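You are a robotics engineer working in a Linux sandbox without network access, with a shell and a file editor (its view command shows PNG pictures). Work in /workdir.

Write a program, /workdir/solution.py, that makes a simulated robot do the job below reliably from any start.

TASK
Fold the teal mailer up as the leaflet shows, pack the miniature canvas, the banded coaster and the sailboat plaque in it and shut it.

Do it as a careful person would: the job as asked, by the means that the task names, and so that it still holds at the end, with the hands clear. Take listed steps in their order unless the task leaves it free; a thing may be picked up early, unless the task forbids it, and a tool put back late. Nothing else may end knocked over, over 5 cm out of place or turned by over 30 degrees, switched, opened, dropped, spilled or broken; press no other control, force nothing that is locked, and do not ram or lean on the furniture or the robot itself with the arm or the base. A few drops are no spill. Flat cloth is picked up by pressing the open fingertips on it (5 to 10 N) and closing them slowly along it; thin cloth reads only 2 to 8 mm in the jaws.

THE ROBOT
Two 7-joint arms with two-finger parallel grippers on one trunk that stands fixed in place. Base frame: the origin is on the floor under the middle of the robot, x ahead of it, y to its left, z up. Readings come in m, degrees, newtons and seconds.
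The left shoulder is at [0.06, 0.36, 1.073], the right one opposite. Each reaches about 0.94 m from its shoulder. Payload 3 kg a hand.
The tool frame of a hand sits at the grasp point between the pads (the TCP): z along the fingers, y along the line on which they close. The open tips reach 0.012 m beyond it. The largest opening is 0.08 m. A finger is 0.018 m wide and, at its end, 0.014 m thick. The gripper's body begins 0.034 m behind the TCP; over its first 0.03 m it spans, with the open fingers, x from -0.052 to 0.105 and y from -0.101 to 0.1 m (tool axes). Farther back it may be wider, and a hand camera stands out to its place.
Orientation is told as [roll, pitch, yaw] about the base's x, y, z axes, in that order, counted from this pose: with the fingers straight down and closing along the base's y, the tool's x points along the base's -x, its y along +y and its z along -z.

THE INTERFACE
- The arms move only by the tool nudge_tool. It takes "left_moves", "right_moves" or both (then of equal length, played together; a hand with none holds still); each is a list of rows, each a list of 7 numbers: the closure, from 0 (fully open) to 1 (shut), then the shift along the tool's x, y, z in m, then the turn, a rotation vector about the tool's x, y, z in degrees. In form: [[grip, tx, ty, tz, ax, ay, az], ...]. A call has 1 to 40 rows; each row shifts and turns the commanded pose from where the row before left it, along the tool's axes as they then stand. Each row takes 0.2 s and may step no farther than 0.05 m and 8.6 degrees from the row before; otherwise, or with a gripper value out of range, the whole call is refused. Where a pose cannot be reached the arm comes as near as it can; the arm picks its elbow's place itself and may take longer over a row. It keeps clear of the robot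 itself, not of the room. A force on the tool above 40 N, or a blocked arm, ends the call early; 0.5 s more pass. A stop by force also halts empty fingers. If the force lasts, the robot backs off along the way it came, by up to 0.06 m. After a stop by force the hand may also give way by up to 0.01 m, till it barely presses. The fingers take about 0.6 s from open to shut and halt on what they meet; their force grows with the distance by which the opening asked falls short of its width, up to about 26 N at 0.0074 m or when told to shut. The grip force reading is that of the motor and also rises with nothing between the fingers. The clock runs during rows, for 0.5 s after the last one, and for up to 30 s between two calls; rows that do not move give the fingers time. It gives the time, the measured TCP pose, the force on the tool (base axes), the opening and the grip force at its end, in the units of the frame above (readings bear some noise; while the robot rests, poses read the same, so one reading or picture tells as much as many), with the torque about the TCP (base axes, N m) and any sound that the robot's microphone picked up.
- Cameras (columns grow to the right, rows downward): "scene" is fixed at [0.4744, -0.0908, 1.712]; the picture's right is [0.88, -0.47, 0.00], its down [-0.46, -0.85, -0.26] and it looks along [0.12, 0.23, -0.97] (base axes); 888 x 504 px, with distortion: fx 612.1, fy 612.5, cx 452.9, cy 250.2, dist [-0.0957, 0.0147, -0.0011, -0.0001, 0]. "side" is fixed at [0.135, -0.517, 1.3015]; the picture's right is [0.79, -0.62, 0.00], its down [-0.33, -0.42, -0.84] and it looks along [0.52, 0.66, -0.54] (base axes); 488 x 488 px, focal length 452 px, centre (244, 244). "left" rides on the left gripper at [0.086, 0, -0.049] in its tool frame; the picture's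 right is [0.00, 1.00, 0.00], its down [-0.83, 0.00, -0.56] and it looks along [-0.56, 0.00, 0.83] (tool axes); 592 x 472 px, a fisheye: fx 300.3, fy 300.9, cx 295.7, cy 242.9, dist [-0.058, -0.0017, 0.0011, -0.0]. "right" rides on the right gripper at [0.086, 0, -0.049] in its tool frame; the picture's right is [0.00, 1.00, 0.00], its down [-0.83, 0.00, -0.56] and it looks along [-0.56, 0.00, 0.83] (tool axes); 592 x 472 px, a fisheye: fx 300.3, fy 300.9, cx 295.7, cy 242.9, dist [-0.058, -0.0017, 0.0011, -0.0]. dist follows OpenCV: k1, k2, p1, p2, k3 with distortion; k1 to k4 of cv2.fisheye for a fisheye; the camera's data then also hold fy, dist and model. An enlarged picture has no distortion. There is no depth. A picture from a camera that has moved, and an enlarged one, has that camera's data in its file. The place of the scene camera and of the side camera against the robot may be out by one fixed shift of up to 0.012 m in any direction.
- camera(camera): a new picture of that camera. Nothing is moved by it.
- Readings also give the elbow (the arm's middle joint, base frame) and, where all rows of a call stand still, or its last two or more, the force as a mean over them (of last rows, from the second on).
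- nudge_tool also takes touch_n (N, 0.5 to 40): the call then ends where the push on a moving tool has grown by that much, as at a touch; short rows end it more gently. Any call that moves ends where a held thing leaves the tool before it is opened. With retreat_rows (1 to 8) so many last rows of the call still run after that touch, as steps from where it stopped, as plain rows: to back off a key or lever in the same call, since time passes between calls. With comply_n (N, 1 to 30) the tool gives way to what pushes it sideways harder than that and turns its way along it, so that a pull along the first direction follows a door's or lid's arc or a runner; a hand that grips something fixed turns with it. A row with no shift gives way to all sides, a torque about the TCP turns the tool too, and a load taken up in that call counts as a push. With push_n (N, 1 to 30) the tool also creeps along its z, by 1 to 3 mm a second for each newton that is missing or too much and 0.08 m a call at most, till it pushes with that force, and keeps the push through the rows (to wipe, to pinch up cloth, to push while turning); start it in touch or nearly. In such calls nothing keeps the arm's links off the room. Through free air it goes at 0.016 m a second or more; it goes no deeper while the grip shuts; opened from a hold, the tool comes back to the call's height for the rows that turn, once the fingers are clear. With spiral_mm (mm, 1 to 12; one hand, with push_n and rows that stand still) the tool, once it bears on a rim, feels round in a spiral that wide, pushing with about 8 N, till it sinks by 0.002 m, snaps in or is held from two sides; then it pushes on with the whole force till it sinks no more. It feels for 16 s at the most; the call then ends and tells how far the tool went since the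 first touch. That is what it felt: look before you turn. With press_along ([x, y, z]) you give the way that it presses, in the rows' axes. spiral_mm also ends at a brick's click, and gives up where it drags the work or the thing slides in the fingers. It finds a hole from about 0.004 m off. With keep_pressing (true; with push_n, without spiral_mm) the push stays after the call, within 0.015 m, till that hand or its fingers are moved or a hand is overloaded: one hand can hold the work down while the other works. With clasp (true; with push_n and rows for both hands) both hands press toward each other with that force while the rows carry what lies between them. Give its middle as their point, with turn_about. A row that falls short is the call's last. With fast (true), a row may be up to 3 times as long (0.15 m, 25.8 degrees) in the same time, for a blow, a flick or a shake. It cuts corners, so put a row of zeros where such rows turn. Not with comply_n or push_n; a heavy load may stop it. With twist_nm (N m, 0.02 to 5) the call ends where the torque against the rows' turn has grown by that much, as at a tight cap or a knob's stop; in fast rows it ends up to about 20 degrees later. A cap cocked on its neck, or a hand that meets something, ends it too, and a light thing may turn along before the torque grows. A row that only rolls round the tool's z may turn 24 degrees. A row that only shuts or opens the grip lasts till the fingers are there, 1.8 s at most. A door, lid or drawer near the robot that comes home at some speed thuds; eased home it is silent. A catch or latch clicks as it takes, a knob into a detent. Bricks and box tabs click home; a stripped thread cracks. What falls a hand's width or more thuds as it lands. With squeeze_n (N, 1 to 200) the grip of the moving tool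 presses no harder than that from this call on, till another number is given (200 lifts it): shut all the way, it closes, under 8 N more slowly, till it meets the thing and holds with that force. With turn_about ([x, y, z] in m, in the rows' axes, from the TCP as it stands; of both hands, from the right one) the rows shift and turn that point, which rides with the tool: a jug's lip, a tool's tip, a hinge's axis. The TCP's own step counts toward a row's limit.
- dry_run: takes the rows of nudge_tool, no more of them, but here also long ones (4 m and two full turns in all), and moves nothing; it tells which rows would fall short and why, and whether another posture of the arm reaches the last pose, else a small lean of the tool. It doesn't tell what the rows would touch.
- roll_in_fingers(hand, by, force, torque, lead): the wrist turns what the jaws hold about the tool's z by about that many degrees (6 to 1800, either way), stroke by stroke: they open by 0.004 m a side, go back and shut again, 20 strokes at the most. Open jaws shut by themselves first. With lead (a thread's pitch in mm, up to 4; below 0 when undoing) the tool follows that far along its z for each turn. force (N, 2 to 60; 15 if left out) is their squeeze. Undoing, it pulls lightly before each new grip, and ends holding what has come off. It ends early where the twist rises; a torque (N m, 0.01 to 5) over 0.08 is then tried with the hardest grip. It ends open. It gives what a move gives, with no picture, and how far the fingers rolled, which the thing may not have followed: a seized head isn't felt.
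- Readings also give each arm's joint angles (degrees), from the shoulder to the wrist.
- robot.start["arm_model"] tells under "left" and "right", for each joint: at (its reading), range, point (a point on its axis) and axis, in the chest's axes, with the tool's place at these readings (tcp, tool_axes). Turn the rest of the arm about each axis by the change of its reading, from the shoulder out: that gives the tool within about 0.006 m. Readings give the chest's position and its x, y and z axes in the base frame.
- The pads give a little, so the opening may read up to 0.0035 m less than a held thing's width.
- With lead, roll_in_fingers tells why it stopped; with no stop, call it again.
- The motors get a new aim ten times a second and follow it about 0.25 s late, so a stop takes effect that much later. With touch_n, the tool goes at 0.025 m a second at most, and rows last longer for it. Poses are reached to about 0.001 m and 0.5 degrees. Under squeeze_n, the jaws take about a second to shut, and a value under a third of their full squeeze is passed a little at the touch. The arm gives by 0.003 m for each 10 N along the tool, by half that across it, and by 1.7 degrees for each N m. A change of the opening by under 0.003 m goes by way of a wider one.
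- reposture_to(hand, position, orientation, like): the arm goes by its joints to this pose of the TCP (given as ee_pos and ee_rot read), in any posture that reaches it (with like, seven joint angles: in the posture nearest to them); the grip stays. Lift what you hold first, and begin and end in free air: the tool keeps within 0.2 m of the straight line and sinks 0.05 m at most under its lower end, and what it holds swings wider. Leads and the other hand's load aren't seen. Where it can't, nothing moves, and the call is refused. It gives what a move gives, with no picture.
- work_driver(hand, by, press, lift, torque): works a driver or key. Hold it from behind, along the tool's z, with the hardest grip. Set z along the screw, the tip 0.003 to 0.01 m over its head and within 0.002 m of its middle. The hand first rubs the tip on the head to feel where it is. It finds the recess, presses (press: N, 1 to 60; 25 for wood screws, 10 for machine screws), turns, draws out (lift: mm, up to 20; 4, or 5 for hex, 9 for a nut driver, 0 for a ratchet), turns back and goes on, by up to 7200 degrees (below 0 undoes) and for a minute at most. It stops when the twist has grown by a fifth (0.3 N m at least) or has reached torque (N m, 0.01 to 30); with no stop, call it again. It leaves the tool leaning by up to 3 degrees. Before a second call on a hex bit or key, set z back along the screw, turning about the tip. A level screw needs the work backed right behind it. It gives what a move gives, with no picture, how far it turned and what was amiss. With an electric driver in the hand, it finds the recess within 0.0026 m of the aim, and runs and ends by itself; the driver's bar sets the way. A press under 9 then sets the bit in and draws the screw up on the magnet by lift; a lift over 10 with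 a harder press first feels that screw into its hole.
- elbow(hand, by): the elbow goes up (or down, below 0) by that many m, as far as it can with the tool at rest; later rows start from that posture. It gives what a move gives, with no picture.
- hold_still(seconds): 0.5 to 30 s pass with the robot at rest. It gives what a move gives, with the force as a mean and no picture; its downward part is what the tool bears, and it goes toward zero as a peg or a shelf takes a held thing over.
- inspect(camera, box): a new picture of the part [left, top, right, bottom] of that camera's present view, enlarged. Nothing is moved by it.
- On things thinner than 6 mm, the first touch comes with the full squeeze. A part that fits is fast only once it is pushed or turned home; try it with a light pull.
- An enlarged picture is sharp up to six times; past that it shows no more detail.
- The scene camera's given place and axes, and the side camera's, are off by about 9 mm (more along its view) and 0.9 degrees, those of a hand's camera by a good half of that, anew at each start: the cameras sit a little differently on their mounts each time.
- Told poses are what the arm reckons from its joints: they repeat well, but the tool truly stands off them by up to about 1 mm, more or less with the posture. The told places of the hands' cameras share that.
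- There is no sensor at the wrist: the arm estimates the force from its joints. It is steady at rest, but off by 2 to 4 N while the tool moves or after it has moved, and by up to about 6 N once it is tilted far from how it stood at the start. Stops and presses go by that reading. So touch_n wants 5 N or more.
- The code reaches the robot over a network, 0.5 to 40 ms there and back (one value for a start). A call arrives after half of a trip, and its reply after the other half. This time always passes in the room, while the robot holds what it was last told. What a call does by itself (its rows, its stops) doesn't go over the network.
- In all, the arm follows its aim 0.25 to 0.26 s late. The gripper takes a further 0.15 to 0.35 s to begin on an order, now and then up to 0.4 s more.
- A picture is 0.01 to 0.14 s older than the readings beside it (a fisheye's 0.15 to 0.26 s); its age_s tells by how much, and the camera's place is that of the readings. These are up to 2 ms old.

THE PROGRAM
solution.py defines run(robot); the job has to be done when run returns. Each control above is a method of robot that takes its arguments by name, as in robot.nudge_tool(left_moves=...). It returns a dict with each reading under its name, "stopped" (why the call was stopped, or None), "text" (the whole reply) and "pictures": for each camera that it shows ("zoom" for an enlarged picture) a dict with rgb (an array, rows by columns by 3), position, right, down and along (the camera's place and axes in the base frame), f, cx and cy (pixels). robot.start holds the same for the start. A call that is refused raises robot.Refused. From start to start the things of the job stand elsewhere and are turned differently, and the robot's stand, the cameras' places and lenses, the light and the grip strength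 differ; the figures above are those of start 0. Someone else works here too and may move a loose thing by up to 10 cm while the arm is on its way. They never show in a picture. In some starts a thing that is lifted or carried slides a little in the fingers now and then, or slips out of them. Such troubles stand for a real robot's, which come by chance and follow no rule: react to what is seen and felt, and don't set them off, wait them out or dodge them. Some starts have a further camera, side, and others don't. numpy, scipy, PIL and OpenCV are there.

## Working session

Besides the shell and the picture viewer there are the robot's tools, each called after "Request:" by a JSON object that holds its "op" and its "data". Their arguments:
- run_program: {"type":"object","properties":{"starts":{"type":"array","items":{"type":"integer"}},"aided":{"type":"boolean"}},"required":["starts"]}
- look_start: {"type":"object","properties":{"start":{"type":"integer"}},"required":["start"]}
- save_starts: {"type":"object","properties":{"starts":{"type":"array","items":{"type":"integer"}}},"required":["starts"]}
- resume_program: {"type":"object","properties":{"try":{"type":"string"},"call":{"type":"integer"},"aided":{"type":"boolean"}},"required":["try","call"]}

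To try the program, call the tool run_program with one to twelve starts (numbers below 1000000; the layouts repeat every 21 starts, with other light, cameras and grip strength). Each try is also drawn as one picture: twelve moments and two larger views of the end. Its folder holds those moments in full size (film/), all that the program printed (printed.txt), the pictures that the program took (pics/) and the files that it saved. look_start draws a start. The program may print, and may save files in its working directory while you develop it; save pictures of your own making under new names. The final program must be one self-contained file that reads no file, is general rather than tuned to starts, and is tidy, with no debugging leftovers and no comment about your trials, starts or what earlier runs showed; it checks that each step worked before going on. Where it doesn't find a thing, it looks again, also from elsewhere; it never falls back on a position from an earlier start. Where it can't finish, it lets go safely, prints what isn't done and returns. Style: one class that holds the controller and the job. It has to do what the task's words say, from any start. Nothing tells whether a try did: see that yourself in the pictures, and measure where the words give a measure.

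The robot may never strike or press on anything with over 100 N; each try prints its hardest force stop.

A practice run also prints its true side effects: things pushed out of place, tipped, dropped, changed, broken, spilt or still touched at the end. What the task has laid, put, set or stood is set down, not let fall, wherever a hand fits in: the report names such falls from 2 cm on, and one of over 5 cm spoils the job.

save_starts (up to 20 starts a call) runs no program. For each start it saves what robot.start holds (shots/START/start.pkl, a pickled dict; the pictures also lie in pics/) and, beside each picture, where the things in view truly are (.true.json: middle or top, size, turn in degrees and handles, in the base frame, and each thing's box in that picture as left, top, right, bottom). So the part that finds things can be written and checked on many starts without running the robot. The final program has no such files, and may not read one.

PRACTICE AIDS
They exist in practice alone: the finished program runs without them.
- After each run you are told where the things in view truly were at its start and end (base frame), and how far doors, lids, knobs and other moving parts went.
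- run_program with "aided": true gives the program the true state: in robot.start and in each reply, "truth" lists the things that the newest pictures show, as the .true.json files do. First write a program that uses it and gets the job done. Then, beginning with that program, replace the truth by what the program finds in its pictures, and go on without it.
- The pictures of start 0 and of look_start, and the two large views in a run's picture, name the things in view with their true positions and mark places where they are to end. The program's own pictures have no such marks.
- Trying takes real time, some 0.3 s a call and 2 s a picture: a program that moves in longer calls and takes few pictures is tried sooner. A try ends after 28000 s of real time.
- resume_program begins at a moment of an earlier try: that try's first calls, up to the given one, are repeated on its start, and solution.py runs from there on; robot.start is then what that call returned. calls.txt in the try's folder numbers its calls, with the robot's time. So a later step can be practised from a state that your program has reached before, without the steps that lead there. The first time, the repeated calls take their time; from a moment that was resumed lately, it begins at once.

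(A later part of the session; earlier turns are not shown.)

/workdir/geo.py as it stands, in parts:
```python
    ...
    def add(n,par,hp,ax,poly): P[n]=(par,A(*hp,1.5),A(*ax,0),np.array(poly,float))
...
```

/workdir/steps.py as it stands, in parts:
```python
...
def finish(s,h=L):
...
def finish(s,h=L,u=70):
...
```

View /workdir/runs/092_start11/film.png

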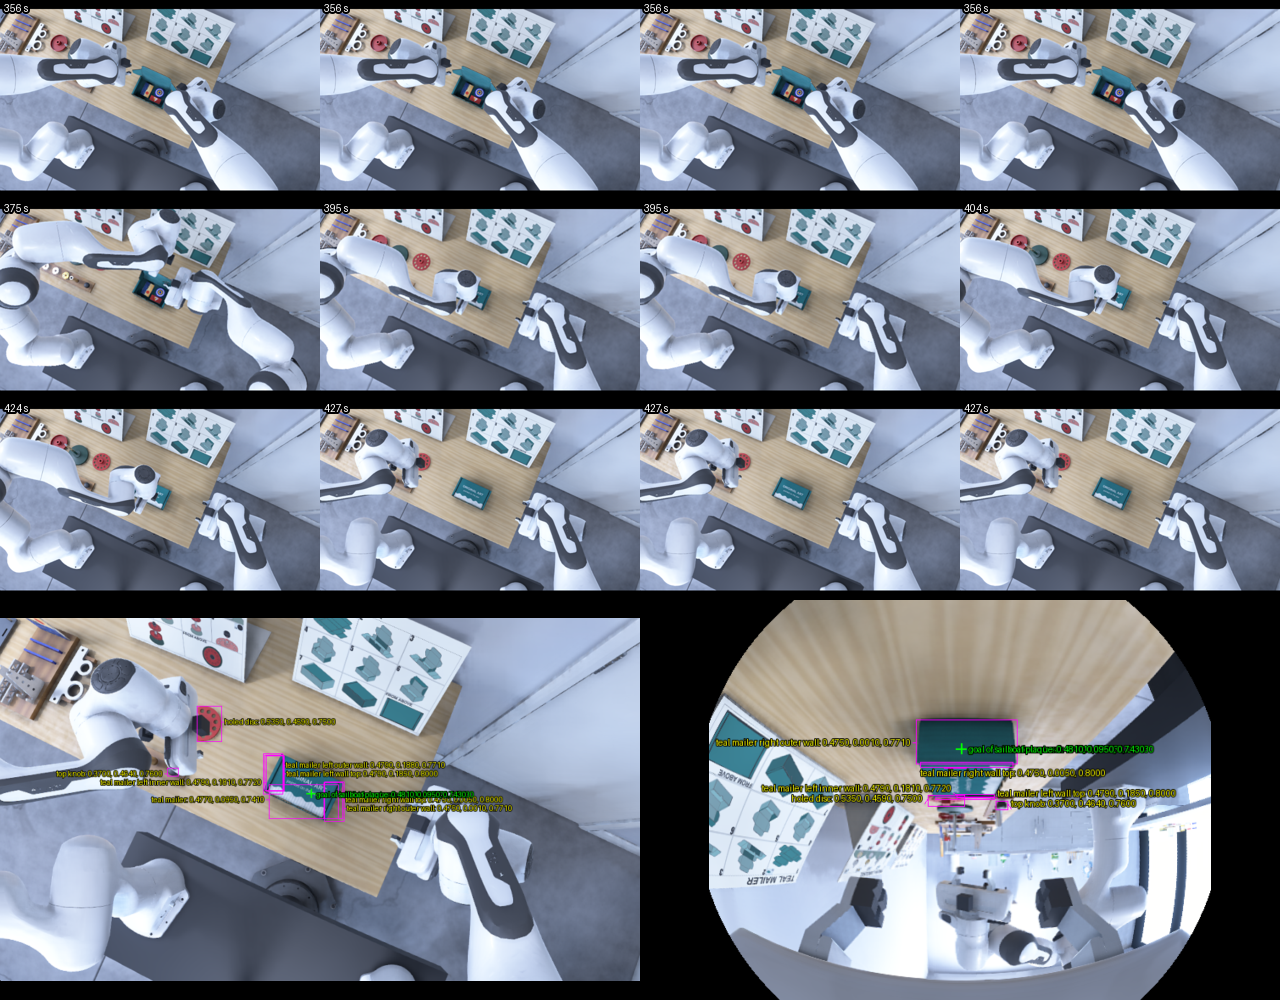

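```bash
cd /workdir
cat runs/092_start11/calls.txt | cut -c1-60 | awk 'NR%12==0' | head -40; cat lib.py; cat rect.py; ls; ls shots/0 shots/0/pics
```

```text
12 21.3 s nudge_tool
24 33.9 s nudge_tool
36 63.7 s camera
48 78.1 s nudge_tool
60 98.5 s nudge_tool
72 118.0 s nudge_tool
84 137.9 s camera
96 151.5 s nudge_tool
108 165.7 s nudge_tool
120 175.9 s nudge_tool
132 184.7 s camera
144 189.4 s camera
156 199.2 s nudge_tool
168 209.3 s nudge_tool
180 218.0 s nudge_tool
192 235.1 s nudge_tool
204 242.9 s camera
216 249.2 s nudge_tool
228 258.6 s camera
240 270.3 s camera
252 288.6 s hold_still
264 303.2 s camera
276 319.1 s camera
288 334.9 s camera
300 349.7 s camera
312 358.7 s camera
324 362.6 s camera
336 369.1 s camera
348 382.7 s camera
360 389.9 s camera
372 394.5 s nudge_tool
384 424.4 s camera
import numpy as np, time, cv2
from scipy.spatial.transform import Rotation as Rot
np.set_printoptions(precision=4,suppress=True,linewidth=160)
R0=np.diag([-1.,1.,-1.])
HANDS=('left','right')
def rot_of(e): return Rot.from_euler('xyz',e,degrees=True).as_matrix()@R0
def eul_of(R): return Rot.from_matrix(R@R0).as_euler('xyz',degrees=True)
def Rv(axis,deg): 
    a=np.array(axis,float); return Rot.from_rotvec(a/np.linalg.norm(a)*np.radians(deg)).as_matrix()
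def Rz(d): return Rv([0,0,1],d)
def A(*a): return np.array(a,float)
def project(pic,P):
    P=np.atleast_2d(P)-pic['position']
    x,y,z=P@pic['right'],P@pic['down'],P@pic['along']
    f=pic['f'];fy=pic.get('fy',f);d=pic.get('dist');m=pic.get('model')
    if m=='fisheye':
        r=np.hypot(x,y)+1e-12;t=np.arctan2(r,z);td=t*(1+d[0]*t**2+d[1]*t**4+d[2]*t**6+d[3]*t**8)
        a,b=x/r*td,y/r*td
    else:
        a,b=x/z,y/z
        if d is not None:
            r2=a*a+b*b;k=1+d[0]*r2+d[1]*r2**2+d[4]*r2**3
            a,b=a*k+2*d[2]*a*b+d[3]*(r2+2*a*a),b*k+d[2]*(r2+2*b*b)+2*d[3]*a*b
    return np.c_[f*a+pic['cx'],fy*b+pic['cy']]
SHORT={'front wall':'F','back wall':'B','left outer wall':'Lo','left wall top':'Lt','left inner wall':'Li','right outer wall':'Ro','right wall top':'Rt','right inner wall':'Ri','left front ear':'eLF','left back ear':'eLB','right front ear':'eRF','right back ear':'eRB','lid':'lid','left lid wing':'wL','right lid wing':'wR','tuck flap':'tuck'}
class Dev:
    def __init__(s,robot):
        s.r=robot; s.last=robot.start; s.cams={}; s.cmd={}; s.grip={}; s.th={}
        s.cams.update(robot.start.get('pictures',{}))
        s.note(robot.start)
        for h in HANDS:
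            s.cmd[h]=s.pose(h); s.grip[h]=float(np.clip(1-s.last[h+'_opening']/0.08,0,1))
            if s.grip[h]<0.01: s.grip[h]=0.
            if s.grip[h]>0.99: s.grip[h]=1.
    def note(s,r):
        if 'left_ee_pos' in r: s.last=r
        s.fresh=set()
        for t in r.get('truth',[]): s.th[t['name']]=t; s.fresh.add(t['name'])
        return r
    def pose(s,h): return np.array(s.last[h+'_ee_pos']),rot_of(s.last[h+'_ee_rot'])
    def frame(s):
        m=s.th['teal mailer']; s.c=A(m['centre'][0],m['centre'][1],0.74); s.M=Rz(m['yaw']+90); return s.c,m['yaw']
    # mailer frame: x toward lid, y to left, z up from table (mm)
    def P(s,x,y,z): return s.c+s.M@A(x,y,z)/1000
    def loc(s,p): return s.M.T@(np.array(p)-s.c)*1000
    def rows(s,h,way,n_each):
        p,R=s.cmd[h]; out=[]; g0=s.grip[h]
        for w,n in zip(way,n_each):
            p1,R1=w[0],w[1]; g=w[2] if len(w)>2 and w[2] is not None else g0
            rv=Rot.from_matrix(R.T@R1).as_rotvec()/n; dp=(p1-p)/n
            for i in range(n):
                out.append([float(g if len(w)<4 else g0+(g-g0)*(i+1)/n),*(R.T@dp),*np.degrees(rv)])
                R=R@Rot.from_rotvec(rv).as_matrix(); p=p+dp
            g0=g
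        return out,(p,R),g0
    def go(s,step=0.04,turn=8.,tag='',quiet=False,**kw):
        ways={h:kw.pop(h) for h in HANDS if h in kw}
        ways={h:(w if isinstance(w,list) else [w]) for h,w in ways.items()}
        K=max(len(w) for w in ways.values()); ns=np.ones(K,int)
        for h,w in ways.items():
            w+= [w[-1]]*(K-len(w)); p,R=s.cmd[h]
            for i,x in enumerate(w):
                ns[i]=max(ns[i],np.ceil(np.linalg.norm(x[0]-p)/step-1e-6),np.ceil(np.degrees(Rot.from_matrix(R.T@x[1]).magnitude())/turn-1e-6)); p,R=x[0],x[1]
        rows={}
        for h,w in ways.items(): rows[h],s.cmd[h],s.grip[h]=s.rows(h,w,ns)
        for i in range(0,int(ns.sum()),40):
            r=s.note(s.r.nudge_tool(**{h+'_moves':[[float(v) for v in x] for x in rows[h][i:i+40]] for h in rows},**kw))
            if r['stopped']: break
        extra=[l for l in r['text'].split('\n') if not any(l.startswith(k) for k in ('t:','left_','right_','chest','left joints','right joints','stops so far'))]
        if not quiet or r['stopped'] or extra: s.show(tag,list(rows),extra)
        if r['stopped'] or 'push_n' in kw or 'comply_n' in kw:
            for h in rows: s.cmd[h]=s.pose(h)
        return r
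    def show(s,tag,hs=HANDS,extra=()):
        r=s.last; o=f"[{r['t']:.1f}] {tag}"
        for h in hs:
            p,R=s.pose(h); e=s.M.T@(p-s.cmd[h][0])*1000; ea=np.degrees(Rot.from_matrix(R.T@s.cmd[h][1]).magnitude())
            o+=f" | {h[0].upper()} {np.round(s.loc(p),1).tolist()} err {np.round(e,1).tolist()} {ea:.1f}d F {np.round(s.M.T@r[h+'_wrist_force'],1).tolist()} op {r[h+'_opening']*1000:.1f}"
        print(o,*[e[:110] for e in extra],s.angles()); a=''
        if a: print('      ',a)
    def angles(s):
        o=''
        for k,v in SHORT.items():
            n='teal mailer '+k
            if n in s.fresh and abs(s.th[n]['now'])>0.5: o+=f"{v}={s.th[n]['now']:.0f} "
        if 'teal mailer' in s.fresh:
            m=s.th['teal mailer']; o+=f"| M {np.round(s.loc(m['centre']),0).tolist()} yaw {m['yaw']} tilt {m.get('tilt')}"
        return o
    def cam(s,c):
        r=s.note(s.r.camera(camera=c)); s.cams[c]=r['pictures'][c]; return s.cams[c]
    def zoom(s,c,p,half):
        pic=s.cams[c]
        if c in HANDS:
            tp,R=s.pose(c); pic=dict(pic,position=tp+R@A(.086,0,-.049),right=R@A(0,1,0),down=R@A(-.8267,0,-.5626),along=R@A(-.5626,0,.8267))
        q=project(pic,p)[0]; d=np.linalg.norm(p-pic['position']); w=half/d*pic['f']
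        H,W=pic['rgb'].shape[:2]
        r=s.note(s.r.inspect(camera=c,box=[int(max(0,q[0]-w)),int(max(0,q[1]-w)),int(min(W,q[0]+w)),int(min(H,q[1]+w))])); return r['pictures']['zoom']
def chain(q,L=(58,6.8,57.4)):
    a=np.radians(np.cumsum(q)); return float(np.dot(L,np.cos(a))),float(np.dot(L,np.sin(a)))
def hold(d,h,p,R,f=16):
    d.go(**{h:(p+A(0,0,0.003),R,1)},step=0.01,quiet=1)
    d.go(**{h:(p-A(0,0,0.004),R)},step=0.001,touch_n=6,quiet=1,tag='touch')
    d.go(**{h:[d.cmd[h]]*6},push_n=f,keep_pressing=True,tag='press')
def at(d,xyz,R,c=(0,0,12.4)):
    """TCP pose that puts tool point c (mm) at mailer point xyz"""
    return d.P(*xyz)-R@A(*c)/1000,R
def drag(d,h,xy,yaw_tool,c1,dyaw,f=10,tilt=15):
    d.frame(); c0,M0=d.c.copy(),d.M.copy()
    Rl=rot_of([0,0,yaw_tool])@Rv([0,1,0],tilt)
    def pose(s,z):
        M=Rz(dyaw*s)@M0; c=c0+(A(*c1,0.74)-c0)*s
        return c+M@A(*xy,z)/1000,M@Rl,0.05
    d.go(**{h:pose(0,40)},quiet=1); d.go(**{h:pose(0,20)},step=0.01,quiet=1)
    d.go(**{h:pose(0,12)},step=0.001,touch_n=5,quiet=1)
    z=d.loc(d.pose(h)[0])[2]
    n=int(max(np.linalg.norm(pose(1,z)[0]-pose(0,z)[0])/0.008,abs(dyaw)/2))+1
    d.go(**{h:[pose(0,z)]*4+[pose(s,z) for s in np.linspace(0,1,n+1)[1:]]},push_n=f,tag='drag')
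    p,R=d.cmd[h]; d.go(**{h:[(p+A(0,0,0.004),R),(p+A(0,0,0.04),R),(p+A(0,0,0.04),R)]},tag='up'); d.cmd[h]=d.pose(h)
import pickle,sys,json,numpy as np,cv2
from lib import project
def rect(pic,x0=0.95,x1=0.15,y0=0.6,y1=-0.45,res=0.0025,z=0.74):
    X,Y=np.meshgrid(np.arange(x0,x1,-res),np.arange(y0,y1,-res),indexing='ij')
    q=project(pic,np.c_[X.ravel(),Y.ravel(),np.full(X.size,z)]).astype(np.float32)
    return cv2.remap(pic['rgb'],q[:,0].reshape(X.shape),q[:,1].reshape(X.shape),cv2.INTER_LINEAR)
if __name__=='__main__':
    ims=[]
    for n in sys.argv[1:]:
        d=pickle.load(open(f'shots/{n}/start.pkl','rb')); im=rect(d['pictures']['scene']).copy()
        for x in np.arange(0.3,0.91,0.1): r=int((0.95-x)/0.0025); cv2.line(im,(0,r),(12,r),(255,0,0),1); cv2.putText(im,f'{x:.1f}',(14,r+4),0,0.35,(255,0,0),1)
        for y in (0.4,0,-0.2): c=int((0.6-y)/0.0025); cv2.line(im,(c,0),(c,12),(255,0,0),1); cv2.putText(im,f'{y:.1f}',(c-8,24),0,0.35,(255,0,0),1)
        cv2.putText(im,n,(380,310),0,0.7,(255,255,0),2); ims.append(im)
    while len(ims)%4: ims.append(ims[0]*0)
    cv2.imwrite('v/a.png',np.vstack([np.hstack(ims[i:i+4]) for i in range(0,len(ims),4)])[...,::-1])
__pycache__
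arm.py
core.py
geo.py
lib.py
ortho.py
pics
rect.py
runs
sheet.py
shots
solution.py
start0
steps.py
summ.py
t.py
v
view.py
zooms.py
shots/0:
pics
start.pkl

shots/0/pics:
000_left.json
000_left.png
000_left.true.json
000_right.json
000_right.png
000_right.true.json
000_scene.json
000_scene.png
000_scene.true.json
000_side.json
000_side.png
000_side.true.json
```

```bash
cd /workdir; cat ortho.py | head -30; python3 rect.py 5 15 18 19 2 16 14 3 6 10 4 12
```

```text
from lib import *
import pickle
out=[]
for s in range(21):
    d=pickle.load(open(f'shots/{s}/start.pkl','rb')); pic=d['pictures']['scene']
    X,Y=np.meshgrid(np.arange(1.0,0.2,-0.0025),np.arange(0.65,-0.4,-0.0025),indexing='ij')
    q=project(pic,np.c_[X.ravel(),Y.ravel(),0*X.ravel()+0.74]).reshape(X.shape+(2,)).astype(np.float32)
    im=cv2.remap(pic['rgb'],q[...,0],q[...,1],cv2.INTER_LINEAR)
    for x in np.arange(0.3,1,0.1):
        for y in np.arange(-0.3,0.65,0.1): cv2.circle(im,(int((0.65-y)/0.0025),int((1-x)/0.0025)),1 if abs(y)>0.01 and abs(x-0.5)>0.01 else 2,(255,0,255),-1)
    cv2.putText(im,str(s),(5,20),0,0.7,(255,255,0),2); out.append(im)
out=[out[i] for i in (0,1,2,3,4,5,6,7,9,10,12,14,15,16,18,19)]
cv2.imwrite('v/ortho.png',np.vstack([np.hstack(out[i:i+4]) for i in range(0,16,4)])[...,::-1])
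```

View /workdir/v/a.png

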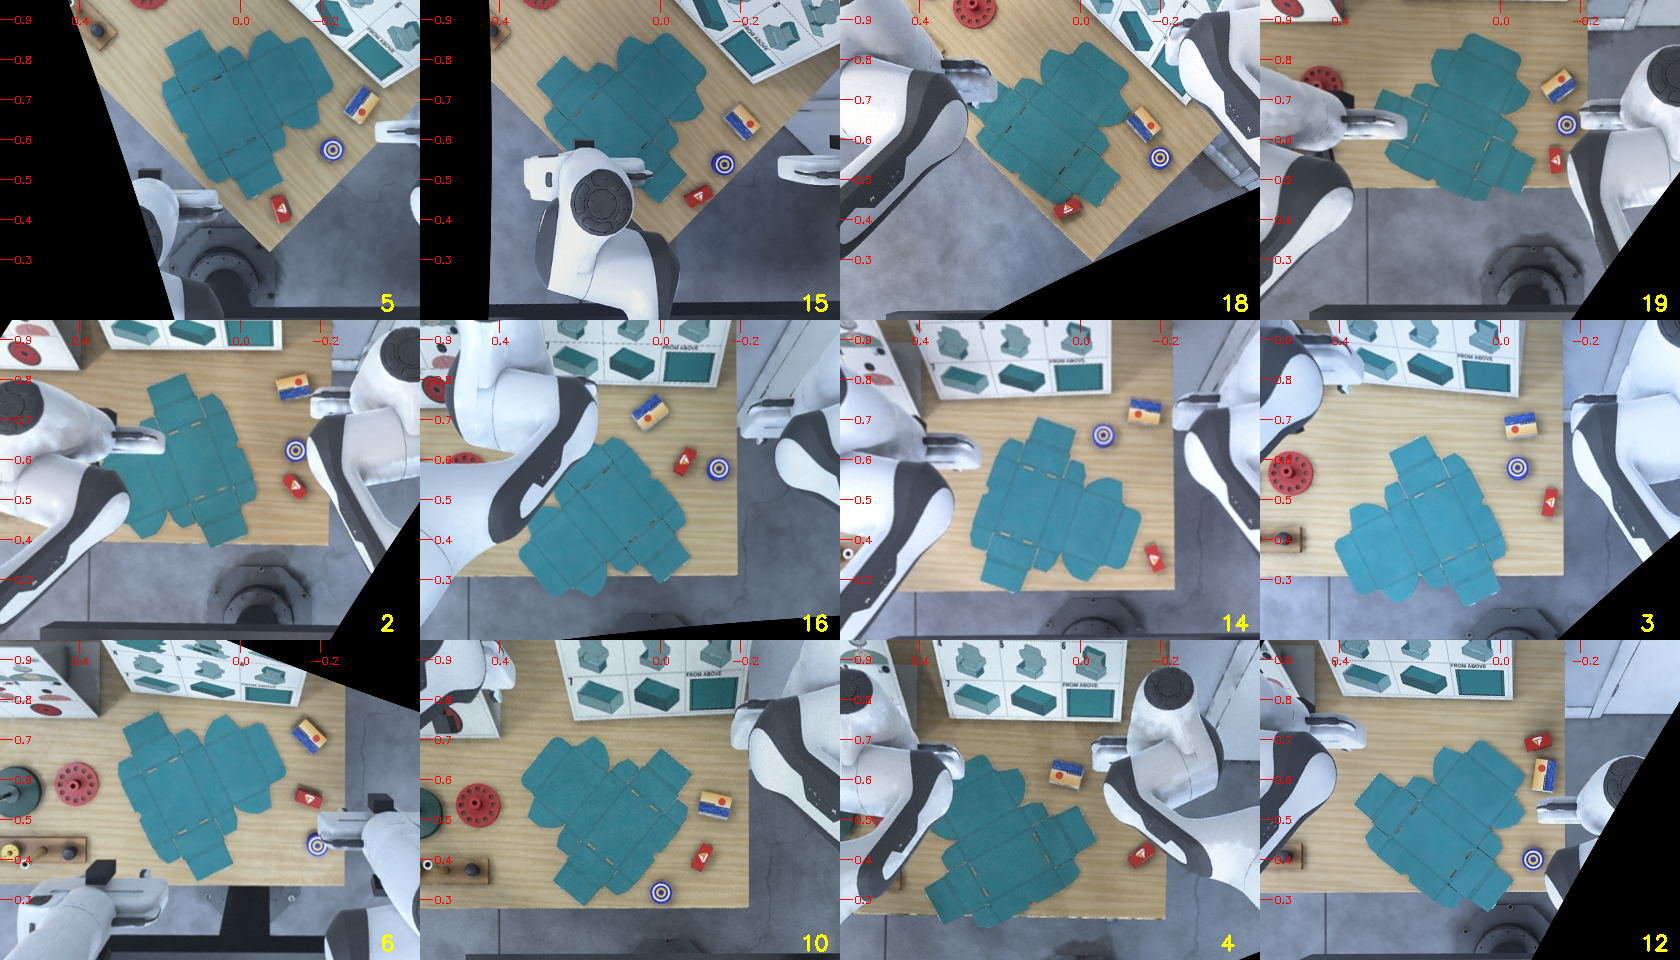

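```bash
cd /workdir; cat arm.py; grep -l -i "drag" runs/*/printed.txt | head -30 | tr '\n' ' '
```

```text
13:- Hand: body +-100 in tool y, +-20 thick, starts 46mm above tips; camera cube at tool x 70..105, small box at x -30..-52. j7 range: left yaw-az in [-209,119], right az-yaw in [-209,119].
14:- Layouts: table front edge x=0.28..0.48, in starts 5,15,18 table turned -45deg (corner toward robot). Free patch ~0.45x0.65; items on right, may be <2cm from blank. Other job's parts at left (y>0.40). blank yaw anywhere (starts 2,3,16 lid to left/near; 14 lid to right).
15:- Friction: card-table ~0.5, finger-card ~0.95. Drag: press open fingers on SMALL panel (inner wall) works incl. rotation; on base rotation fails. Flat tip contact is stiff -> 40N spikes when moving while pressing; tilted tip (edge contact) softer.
18:Canonical: lid away from robot (frame yaw +-25), reposition by two-hand drag. Keep leaflet order.
"""offline arm model: IK along a path, joint margins, arm-arm distance"""
import pickle
from core import *
import geo
_d=pickle.load(open('/workdir/shots/0/start.pkl','rb')); AM=_d['arm_model']; CH=A(0,0,1073)
def fk(h,q):
    m=AM[h]; R,t=np.eye(3),np.zeros(3); P=[];X=[]
    for i in range(7):
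        p=np.array(m['point'][i])*1000+CH; a=np.array(m['axis'][i]); P.append(R@p+t); X.append(R@a)
        r=turn(a*(q[i]-m['at'][i])); R,t=R@r,R@(p-r@p)+t
    return R@(np.array(m['tcp'])*1000+CH)+t,R@np.array(m['tool_axes']).T,np.array(P),np.array(X)
def ik(h,pose,q):
    q=np.array(q,float); Rt=axes(pose); lo,hi=np.array(AM[h]['range']).T
    for it in range(60):
        p,R,P,X=fk(h,q); e=np.r_[(pose[:3]-p)/300,Rot.from_matrix(Rt@R.T).as_rotvec()]
        J=np.vstack([np.cross(X,p-P).T/300,X.T]); Ji=J.T@np.linalg.inv(J@J.T+1e-4*np.eye(6))
        g=np.radians(-q*A(0,0,.1,0,.03,0,0)) if it<10 else np.zeros(7)
        d=Ji@e+g-Ji@J@g; d*=min(1,0.2/max(1e-9,np.abs(d).max())); q=np.clip(q+np.degrees(d),lo,hi)
        if np.linalg.norm(e)<1e-3 and it>=10: break
    return q,np.linalg.norm(e)*300
def solve(h,pose,q=None):
    if q is None:
        q=np.array(AM[h]['at']); p0=A(*fk(h,q)[0],0,0,0,0)
        for t in np.linspace(0,1,7)[1:-1]: q,_=ik(h,p0+(pose-p0)*t,q)
    return ik(h,pose,q)
def spheres(h,q):
    p,R,P,X=fk(h,q); z=R[:,2]; o=[(p-z*d,50) for d in (130,170,210,250)]+[(P[5]+X[5]*d,62) for d in (-50,0,50)]
    o+=[(P[5]+(P[3]-P[5])*t,68) for t in (.25,.45,.65,.85,1)]
    return o
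def gap2(a,b): return min(np.linalg.norm(p-q)-r-t for p,r in spheres('left',a) for q,t in spheres('right',b))
class Sim(Core):
    def __init__(s,c=(470,80),yaw=0): s.c=A(*c,TABLE); s.yaw=yaw; s.q={}; s.p={}
    def loc(s,p): return s.local(p[:3]),spin(-s.yaw)@axes(p),p[6]
    def check(s,tag,h,p,card=None,other=True,skip=('tip',),n=2):
        s.q[h],e=solve(h,p); s.p[h]=p; o='left' if h=='right' else 'right'; lo,hi=np.array(AM[h]['range']).T
        m=np.minimum(s.q[h]-lo,hi-s.q[h]); txt=f"{tag:10s} {h[0]} "+(f"UNREACH {e:.0f} " if e>1 else '')+f"j{m.argmin()+1}:{m.min():.0f} "
        oth=s.loc(s.p[o]) if other and o in s.p else None
        if oth: txt+=f"arms {gap2(s.q['left'],s.q['right']):.0f} "
        print(txt,*[f"{a:.0f}:{b}/{c}" for a,b,c in geo.clear(card or {},*s.loc(p),skip=skip,other=oth,n=n)])
runs/012_start16/printed.txt runs/014_start16/printed.txt runs/015_start2/printed.txt runs/023_start8/printed.txt runs/039_start11/printed.txt runs/039_start21/printed.txt runs/039_start29/printed.txt runs/048_start11/printed.txt runs/049_start11/printed.txt runs/050_start11/printed.txt runs/050_start29/printed.txt 
```

```bash
cd /workdir; for f in 012_start16 014_start16 015_start2; do echo $f; cut -c1-220 runs/$f/printed.txt | head -8; done
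```

```text
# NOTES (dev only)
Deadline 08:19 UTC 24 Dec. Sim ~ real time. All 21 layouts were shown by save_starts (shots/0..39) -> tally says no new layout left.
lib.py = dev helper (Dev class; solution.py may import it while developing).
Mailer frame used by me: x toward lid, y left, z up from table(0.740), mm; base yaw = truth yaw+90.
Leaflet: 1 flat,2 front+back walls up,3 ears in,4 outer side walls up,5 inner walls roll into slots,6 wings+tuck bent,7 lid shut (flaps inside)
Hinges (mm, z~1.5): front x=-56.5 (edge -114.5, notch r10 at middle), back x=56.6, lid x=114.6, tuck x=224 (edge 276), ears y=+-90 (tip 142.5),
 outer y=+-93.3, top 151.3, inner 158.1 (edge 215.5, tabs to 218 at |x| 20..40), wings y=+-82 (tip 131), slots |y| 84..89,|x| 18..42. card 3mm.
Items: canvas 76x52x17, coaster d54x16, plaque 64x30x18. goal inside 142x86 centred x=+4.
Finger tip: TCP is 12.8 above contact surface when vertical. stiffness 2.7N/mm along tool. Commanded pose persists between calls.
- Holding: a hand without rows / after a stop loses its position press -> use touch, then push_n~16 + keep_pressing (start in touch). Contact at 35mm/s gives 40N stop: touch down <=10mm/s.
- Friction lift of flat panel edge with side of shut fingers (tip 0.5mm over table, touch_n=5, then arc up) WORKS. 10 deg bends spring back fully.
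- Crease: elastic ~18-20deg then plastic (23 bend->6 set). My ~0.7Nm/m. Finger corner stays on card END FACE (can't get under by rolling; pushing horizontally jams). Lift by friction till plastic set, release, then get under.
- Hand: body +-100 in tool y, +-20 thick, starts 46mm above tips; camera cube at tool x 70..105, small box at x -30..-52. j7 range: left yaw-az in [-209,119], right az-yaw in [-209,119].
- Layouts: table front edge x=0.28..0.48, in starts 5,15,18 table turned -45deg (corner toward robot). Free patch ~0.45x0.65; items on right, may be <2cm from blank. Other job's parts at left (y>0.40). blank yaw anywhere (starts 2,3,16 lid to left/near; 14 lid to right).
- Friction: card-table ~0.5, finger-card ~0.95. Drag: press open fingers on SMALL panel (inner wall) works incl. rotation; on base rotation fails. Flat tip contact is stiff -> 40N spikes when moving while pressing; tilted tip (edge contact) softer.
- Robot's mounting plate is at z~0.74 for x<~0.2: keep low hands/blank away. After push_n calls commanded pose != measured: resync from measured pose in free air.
## PLAN (context 2)
Canonical: lid away from robot (frame yaw +-25), reposition by two-hand drag. Keep leaflet order.
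1 front wall: holder on base, friction lift ~35, release, lift again, push to 112.
2 back wall: L pinches front wall and tips blank, R hooks under tuck side edge (lean out 50), L presses base, R to 78; L presses on side chain, R on to 108.
3 ears: holder on opposite side chain; fingertip push (back ears: forward-leaning rake). 4 side chain: holder pinches front wall (y=-+45), rolls blank, other hand hooks end edge.
5 inner wall: open hand tool y across wall, inner finger pushes over, squeeze. 6 push lid back, pack (tool y along y). 7 wings by pinch, tuck, shut.
012_start16
[5.3] touch | L [0.1, -0.1, 15.7] err [0.1, -0.1, 3.7] 0.1d F [-2.2, -0.2, 0.5] op 79.9 stopped in row 7 (left hand): the force on the tool changed by as much as was asked; the commanded pose now li | M [0.0, 0.0, 1.0] y
[6.0] press | L [0.2, -0.2, 15.7] err [0.1, -0.1, 2.0] 0.0d F [-3.7, 0.9, 4.4] op 79.9 | M [0.0, 0.0, 1.0] yaw 40.0 tilt 0
[9.1] turn | L [0.2, 59.0, 15.5] err [0.1, -0.9, 1.8] 0.1d F [-0.8, -5.6, 5.9] op 79.9 | M [-1.0, 17.0, 1.0] yaw 44.0 tilt 0
[11.6] drag | L [-97.6, 60.3, 15.5] err [0.3, 0.4, 1.8] 0.1d F [3.2, 2.4, 5.7] op 79.9 | M [-45.0, 16.0, 1.0] yaw 45.0 tilt 0
[12.3] up | L [-98.8, 60.2, 42.5] err [-0.9, 0.3, -1.2] 0.1d F [-0.9, -0.1, -2.5] op 79.9 | M [-46.0, 16.0, 2.0] yaw 45.0 tilt 0
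[15.9] over | L [-80.5, 79.2, 39.3] err [-0.5, -0.8, -0.7] 0.7d F [-2.0, 0.5, -1.2] op 0.0 | R [-165.4, -60.1, 59.2] err [-0.4, -0.1, -0.8] 0.3d F [1.2, -1.2, 1.2] op 0.0 | M [0.0, 0.0, 2.0] yaw 45.0 tilt 0
[18.5] touch | L [-80.0, 79.4, 17.7] err [0.0, -0.6, 3.7] 0.4d F [-1.6, -0.2, 1.4] op 0.0 stopped in row 6 (left hand): the force on the tool changed by as much as was asked; the commanded pose now li | M [0.0, 0.0, 2.0]
[20.2] press | L [-80.1, 79.3, 17.4] err [-0.1, -0.1, -0.3] 0.3d F [-1.7, 2.0, 16.0] op 0.0 | M [0.0, 0.0, 2.0] yaw 45.0 tilt 0
014_start16
[4.2]  | L [-0.1, -185.8, 17.4] err [-0.1, 0.2, 5.4] 0.2d F [0.5, 2.6, -0.1] op 75.9 stopped in row 4 (left hand): the force on the tool changed by as much as was asked; the commanded pose now li | M [0.0, 0.0, 2.0] yaw 
[12.3] drag | L [228.0, -58.6, 15.7] err [-2.7, -2.1, -1.7] 1.6d F [-5.1, -2.2, 11.4] op 76.9 | M [89.0, 45.0, 2.0] yaw 78.0 tilt 0
[13.2] up | L [230.6, -55.5, 49.8] err [2.6, 3.1, -5.9] 1.4d F [-0.6, 1.4, -3.8] op 75.9 | M [90.0, 46.0, 2.0] yaw 78.0 tilt 0
[18.4] over | L [-72.5, 79.6, 56.2] err [-2.5, -0.4, -3.8] 1.0d F [-0.7, -0.6, -0.4] op 0.0 | R [-165.2, -59.9, 59.6] err [-0.2, 0.1, -0.4] 0.3d F [-0.2, 0.3, 2.2] op 0.0 | M [1.0, 0.0, 2.0] yaw 78.0 tilt 0
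[20.7] touch | L [-73.7, 79.9, 17.9] err [-3.7, -0.1, 3.9] 1.2d F [-2.0, 0.1, 3.0] op 0.0 stopped in row 3 (left hand): the force on the tool changed by as much as was asked; the commanded pose now li | M [1.0, 0.0, 2.0]
[22.4] press | L [-73.7, 79.6, 17.5] err [0.0, -0.3, -0.4] 0.4d F [-2.9, 5.3, 14.3] op 0.0 | M [1.0, 0.0, 2.0] yaw 78.0 tilt 0
[25.6] down5 | R [-155.5, -60.8, 14.7] err [-0.5, -0.8, 1.7] 0.2d F [-1.2, -3.5, 8.1] op 0.0 eRB=1 tuck=1 | M [1.0, 0.0, 2.0] yaw 78.0 tilt 0
[27.0] down-5 | R [-155.5, -60.8, 12.4] err [-0.5, -0.8, 9.4] 0.1d F [-1.8, -4.5, 8.5] op 0.0 stopped in row 3 (right hand): the force on the tool changed by as much as was asked; the commanded pose now l eLB=1 eRB=1 lid
015_start2
[5.1]  | L [-0.9, -186.1, 17.1] err [-0.9, -0.1, 5.1] 0.2d F [0.7, 0.0, -0.3] op 76.0 stopped in row 6 (left hand): the force on the tool changed by as much as was asked; the commanded pose now li | M [-0.0, -1.0, 2.0] y
[15.2] drag | L [228.0, 36.8, 16.6] err [0.1, -3.2, -0.5] 0.5d F [-3.5, -6.5, 16.9] op 75.7 lid=-1 | M [76.0, 95.0, 2.0] yaw 76.0 tilt 0
[16.3] up | L [229.4, 42.1, 50.0] err [1.4, 5.3, -6.6] 0.5d F [-1.4, -2.0, 0.2] op 76.0 lid=-1 | M [76.0, 96.0, 2.0] yaw 76.0 tilt 0
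[19.5] over | L [36.0, -123.2, 54.4] err [16.0, -43.2, -5.6] 98.7d F [-0.2, -0.4, -0.4] op 0.0 | R [-66.5, 214.1, 164.8] err [-241.5, 154.1, 104.8] 49.2d F [0.4, -0.8, -0.3] op 0.0 left hand out of reach, approached as f
[22.4] touch | L [20.4, -113.4, 18.3] err [0.4, -33.4, 4.3] 98.7d F [-0.8, -0.2, 1.2] op 0.0 stopped in row 5 (left hand): the force on the tool changed by as much as was asked; the commanded pose now li lid=-1 | M [0.0,
[24.1] press | L [20.3, -113.3, 16.6] err [-0.1, 0.1, -1.7] 0.2d F [2.4, -1.1, 15.1] op 0.0 lid=-1 | M [0.0, 0.0, 1.0] yaw 76.0 tilt 0
[27.1] down5 | R [-66.3, 214.3, 118.1] err [-241.3, 154.3, 105.1] 49.2d F [0.1, -0.9, 1.3] op 0.0 | M [0.0, 0.0, 1.0] yaw 76.0 tilt 0
[28.2] down-5 | R [-66.5, 214.5, 108.0] err [-241.5, 154.5, 105.0] 49.2d F [0.1, -1.4, -0.1] op 0.0 | M [0.0, 0.0, 1.0] yaw 76.0 tilt 0
```

```bash
cd /workdir; cat view.py; cat geo.py | head -60; for r in 052 054 077 080 092; do ls runs/${r}_start11/pics | grep png | tr '\n' ' ' | cut -c1-400; echo; done; python3 - <<'E'
import json,glob
S=set()
for n in range(21):
    t=json.load(open(f'shots/{n}/pics/000_scene.true.json'))
    t=t if isinstance(t,list) else t.get('things',t)
    for x in t:
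        if x['name'] in('teal mailer','miniature canvas','banded coaster','sailboat plaque'): S.add((x['name'],tuple(x['size']),x.get('centre',[0,0,0])[2]))
print(S)
E
```

```text
"""view.py RUN item...: f3 = film frame 3, p12 = picture number 12 (p-1 = last); writes v/a.png"""
import sys,glob
from PIL import Image
d=sorted(glob.glob(f'runs/*{sys.argv[1]}*'))[-1] if sys.argv[1]!='-' else sorted(glob.glob('runs/*'))[-1]
F=sorted(glob.glob(d+'/film/*')); P=[p for p in sorted(glob.glob(d+'/pics/*.png')) if '/000_' not in p]
ims=[Image.open((F if a[0]=='f' else P)[int(a[1:])]).convert('RGB') for a in sys.argv[2:]]
ims=[i.resize((i.width*440//i.height,440)) for i in ims]; rows=[[]]
for i in ims:
    if sum(j.width for j in rows[-1])+i.width>1800: rows.append([])
    rows[-1].append(i)
W=Image.new('RGB',(max(sum(j.width for j in r) for r in rows),440*len(rows)))
for k,r in enumerate(rows):
    x=0
    for i in r: W.paste(i,(x,440*k)); x+=i.width
W.save('v/a.png'); print(d,len(P))
"""offline clearance model: card panels (mailer frame, mm) against a hand"""
from lib import *
def _pan():
    P={}
    def add(n,par,hp,ax,poly): P[n]=(par,A(*hp,1.5),A(*ax,0),np.array(poly,float))
    add('base',None,(0,0),(1,0),[(-56.5,-93),(56.6,-93),(56.6,93),(-56.5,93)])
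    add('F','base',(-56.5,0),(0,1),[(-114.5,-90),(-56.5,-90),(-56.5,90),(-114.5,90)])
    add('B','base',(56.6,0),(0,-1),[(114.6,-90),(56.6,-90),(56.6,90),(114.6,90)])
    add('lid','B',(114.6,0),(0,-1),[(114.6,-82),(224,-82),(224,82),(114.6,82)])
    add('tuck','lid',(224,0),(0,-1),[(224,-78),(254,-78),(270,-72),(276,-56),(276,56),(270,72),(254,78),(224,78)])
    for S,s in (('L',1),('R',-1)):
        m=lambda p:[(x,y*s) for x,y in p]
        add(S+'o','base',(0,93.3*s),(s,0),m([(-58.5,93.3),(58.5,93.3),(58.5,151.3),(-58.5,151.3)]))
        add(S+'t',S+'o',(0,151.3*s),(s,0),m([(-56,151.3),(56,151.3),(56,158.1),(-56,158.1)]))
        add(S+'i',S+'t',(0,158.1*s),(s,0),m([(-54,158.1),(54,158.1),(51,217),(-51,217)]))
        for E,e in (('F',-1),('B',1)):
            add('e'+S+E,E,(0,90*s),(s,0),m([(60*e,90),(113*e,90),(111*e,117),(98*e,142.5),(60*e,142.5)]))
        add('w'+S,'lid',(0,82*s),(s,0),m([(117,82),(121,98),(137,115),(165,131),(200,131),(218,82)]))
    return P
PAN=_pan()
def _pts(poly):
    e=np.vstack([np.linspace(a,b,int(np.linalg.norm(b-a)/3)+2) for a,b in zip(poly,np.roll(poly,-1,0))])
    lo,hi=poly.min(0),poly.max(0); g=np.stack(np.meshgrid(np.arange(lo[0],hi[0],6),np.arange(lo[1],hi[1],6)),-1).reshape(-1,2)
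    p=np.vstack([e,g[[cv2.pointPolygonTest(poly.astype(np.float32),tuple(map(float,x)),False)>0 for x in g]]]); return np.c_[p,np.full(len(p),1.5)]
PTS={n:_pts(v[3]) for n,v in PAN.items()}
def fk(q):
    T={}
    for n,(par,hp,ax,_) in PAN.items():
        R,t=T[par] if par else (np.eye(3),np.zeros(3)); r=Rv(ax,q.get(n,0))
        T[n]=(R@r,R@(hp-r@hp)+t)
    return T
def card(q): return {n:PTS[n]@R.T+t for n,(R,t) in fk(q).items()}
def boxes(w):
    b={'body':(-20,20,-101,101,-100,-34),'small':(-52,-28,-19,19,-85,-46),'cam':(69,106,-15,15,-73,-34),'stalk':(20,70,-6,6,-92,-58),'bulge':(-31,31,-90,90,-140,-90)}
    for s,n in ((1,'+'),(-1,'-')):
        b['tip'+n]=(-9,9,*sorted((s*w/2,s*(w/2+14))),-6,12.4)
        b['neck'+n]=(-9.5,9.5,*sorted((s*(w/2+7),s*(w/2+20))),-20,-6)
        b['root'+n]=(-10.5,10.5,*sorted((s*(w/2+4),s*(w/2+26))),-34,-20)
    return {k:np.array(v,float).reshape(3,2) for k,v in b.items()}
def sdf(P,p,R,w):
    L=(P-p)@R; out={}
    for k,b in boxes(w).items():
        d=np.maximum(b[:,0]-L,L-b[:,1]); out[k]=np.linalg.norm(np.maximum(d,0),axis=1)+np.minimum(d.max(1),0)
    d=np.c_[np.hypot(L[:,0],L[:,1])-50,np.maximum(L[:,2]+103,-290-L[:,2])]; out['wrist']=np.linalg.norm(np.maximum(d,0),axis=1)+np.minimum(d.max(1),0)
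    return out
def hand_pts(p,R,w):
    o={}
    for k,b in boxes(w).items():
        o[k]=np.stack(np.meshgrid(*[np.linspace(*a,max(2,int((a[1]-a[0])/12))) for a in b]),-1).reshape(-1,3)@R.T+p
    a,z=np.meshgrid(np.linspace(0,6.28,20),np.linspace(-290,-103,12)); o['wrist']=np.c_[50*np.cos(a).ravel(),50*np.sin(a).ravel(),z.ravel()]@R.T+p
    return o
def clear(q,p,R,w,skip=(),n=3,other=None):
    C=card(q) if isinstance(q,dict) else q[0]; res=[]
    names=np.concatenate([[k]*len(v) for k,v in C.items()]); P=np.vstack(list(C.values()))
    for k,d in sdf(P,p,R,w).items():
        if not any(k.startswith(s) for s in skip): i=d.argmin(); res.append((round(d[i]-1.5,1),k,str(names[i])))
    for k,v in hand_pts(p,R,w).items():
        if not any(k.startswith(s) for s in skip): res.append((round(v[:,2].min(),1),k,'table'))
    if other:
        for k2,v in hand_pts(*other).items():
022_scene.png 023_scene.png 024_right.png 040_right.png 041_left.png 046_right.png 047_scene.png 

050_scene.png 051_scene.png 052_right.png 061_right.png 066_right.png 068_right.png 069_scene.png 074_side.png 076_scene.png 082_right.png 085_scene.png 095_side.png 097_scene.png 103_left.png 105_scene.png 

251_left.png 252_scene.png 253_left.png 254_right.png 256_left.png 258_left.png 260_left.png 263_left.png 265_left.png 267_left.png 269_left.png 272_left.png 275_left.png 278_left.png 

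336_scene.png 337_left.png 338_scene.png 343_scene.png 347_left.png 348_right.png 350_left.png 351_right.png 353_left.png 354_right.png 355_scene.png 358_left.png 359_right.png 361_left.png 362_right.png 364_left.png 365_right.png 367_left.png 368_right.png 370_left.png 371_right.png 373_left.png 374_right.png 376_left.png 377_right.png 379_left.png 380_right.png 382_left.png 383_right.png 385_lef

359_scene.png 360_left.png 361_scene.png 364_left.png 365_right.png 367_left.png 368_right.png 370_left.png 371_right.png 373_left.png 374_right.png 376_left.png 377_right.png 379_left.png 380_right.png 382_left.png 383_right.png 385_left.png 386_right.png 388_left.png 389_right.png 391_left.png 395_left.png 397_left.png 400_left.png 401_right.png 403_left.png 404_right.png 406_left.png 407_right.

{('miniature canvas', (0.076, 0.052, 0.017), 0.748), ('banded coaster', (0.054, 0.054, 0.016), 0.748), ('teal mailer', (0.186, 0.113, 0.003), 0.741), ('sailboat plaque', (0.064, 0.03, 0.018), 0.749)}
```

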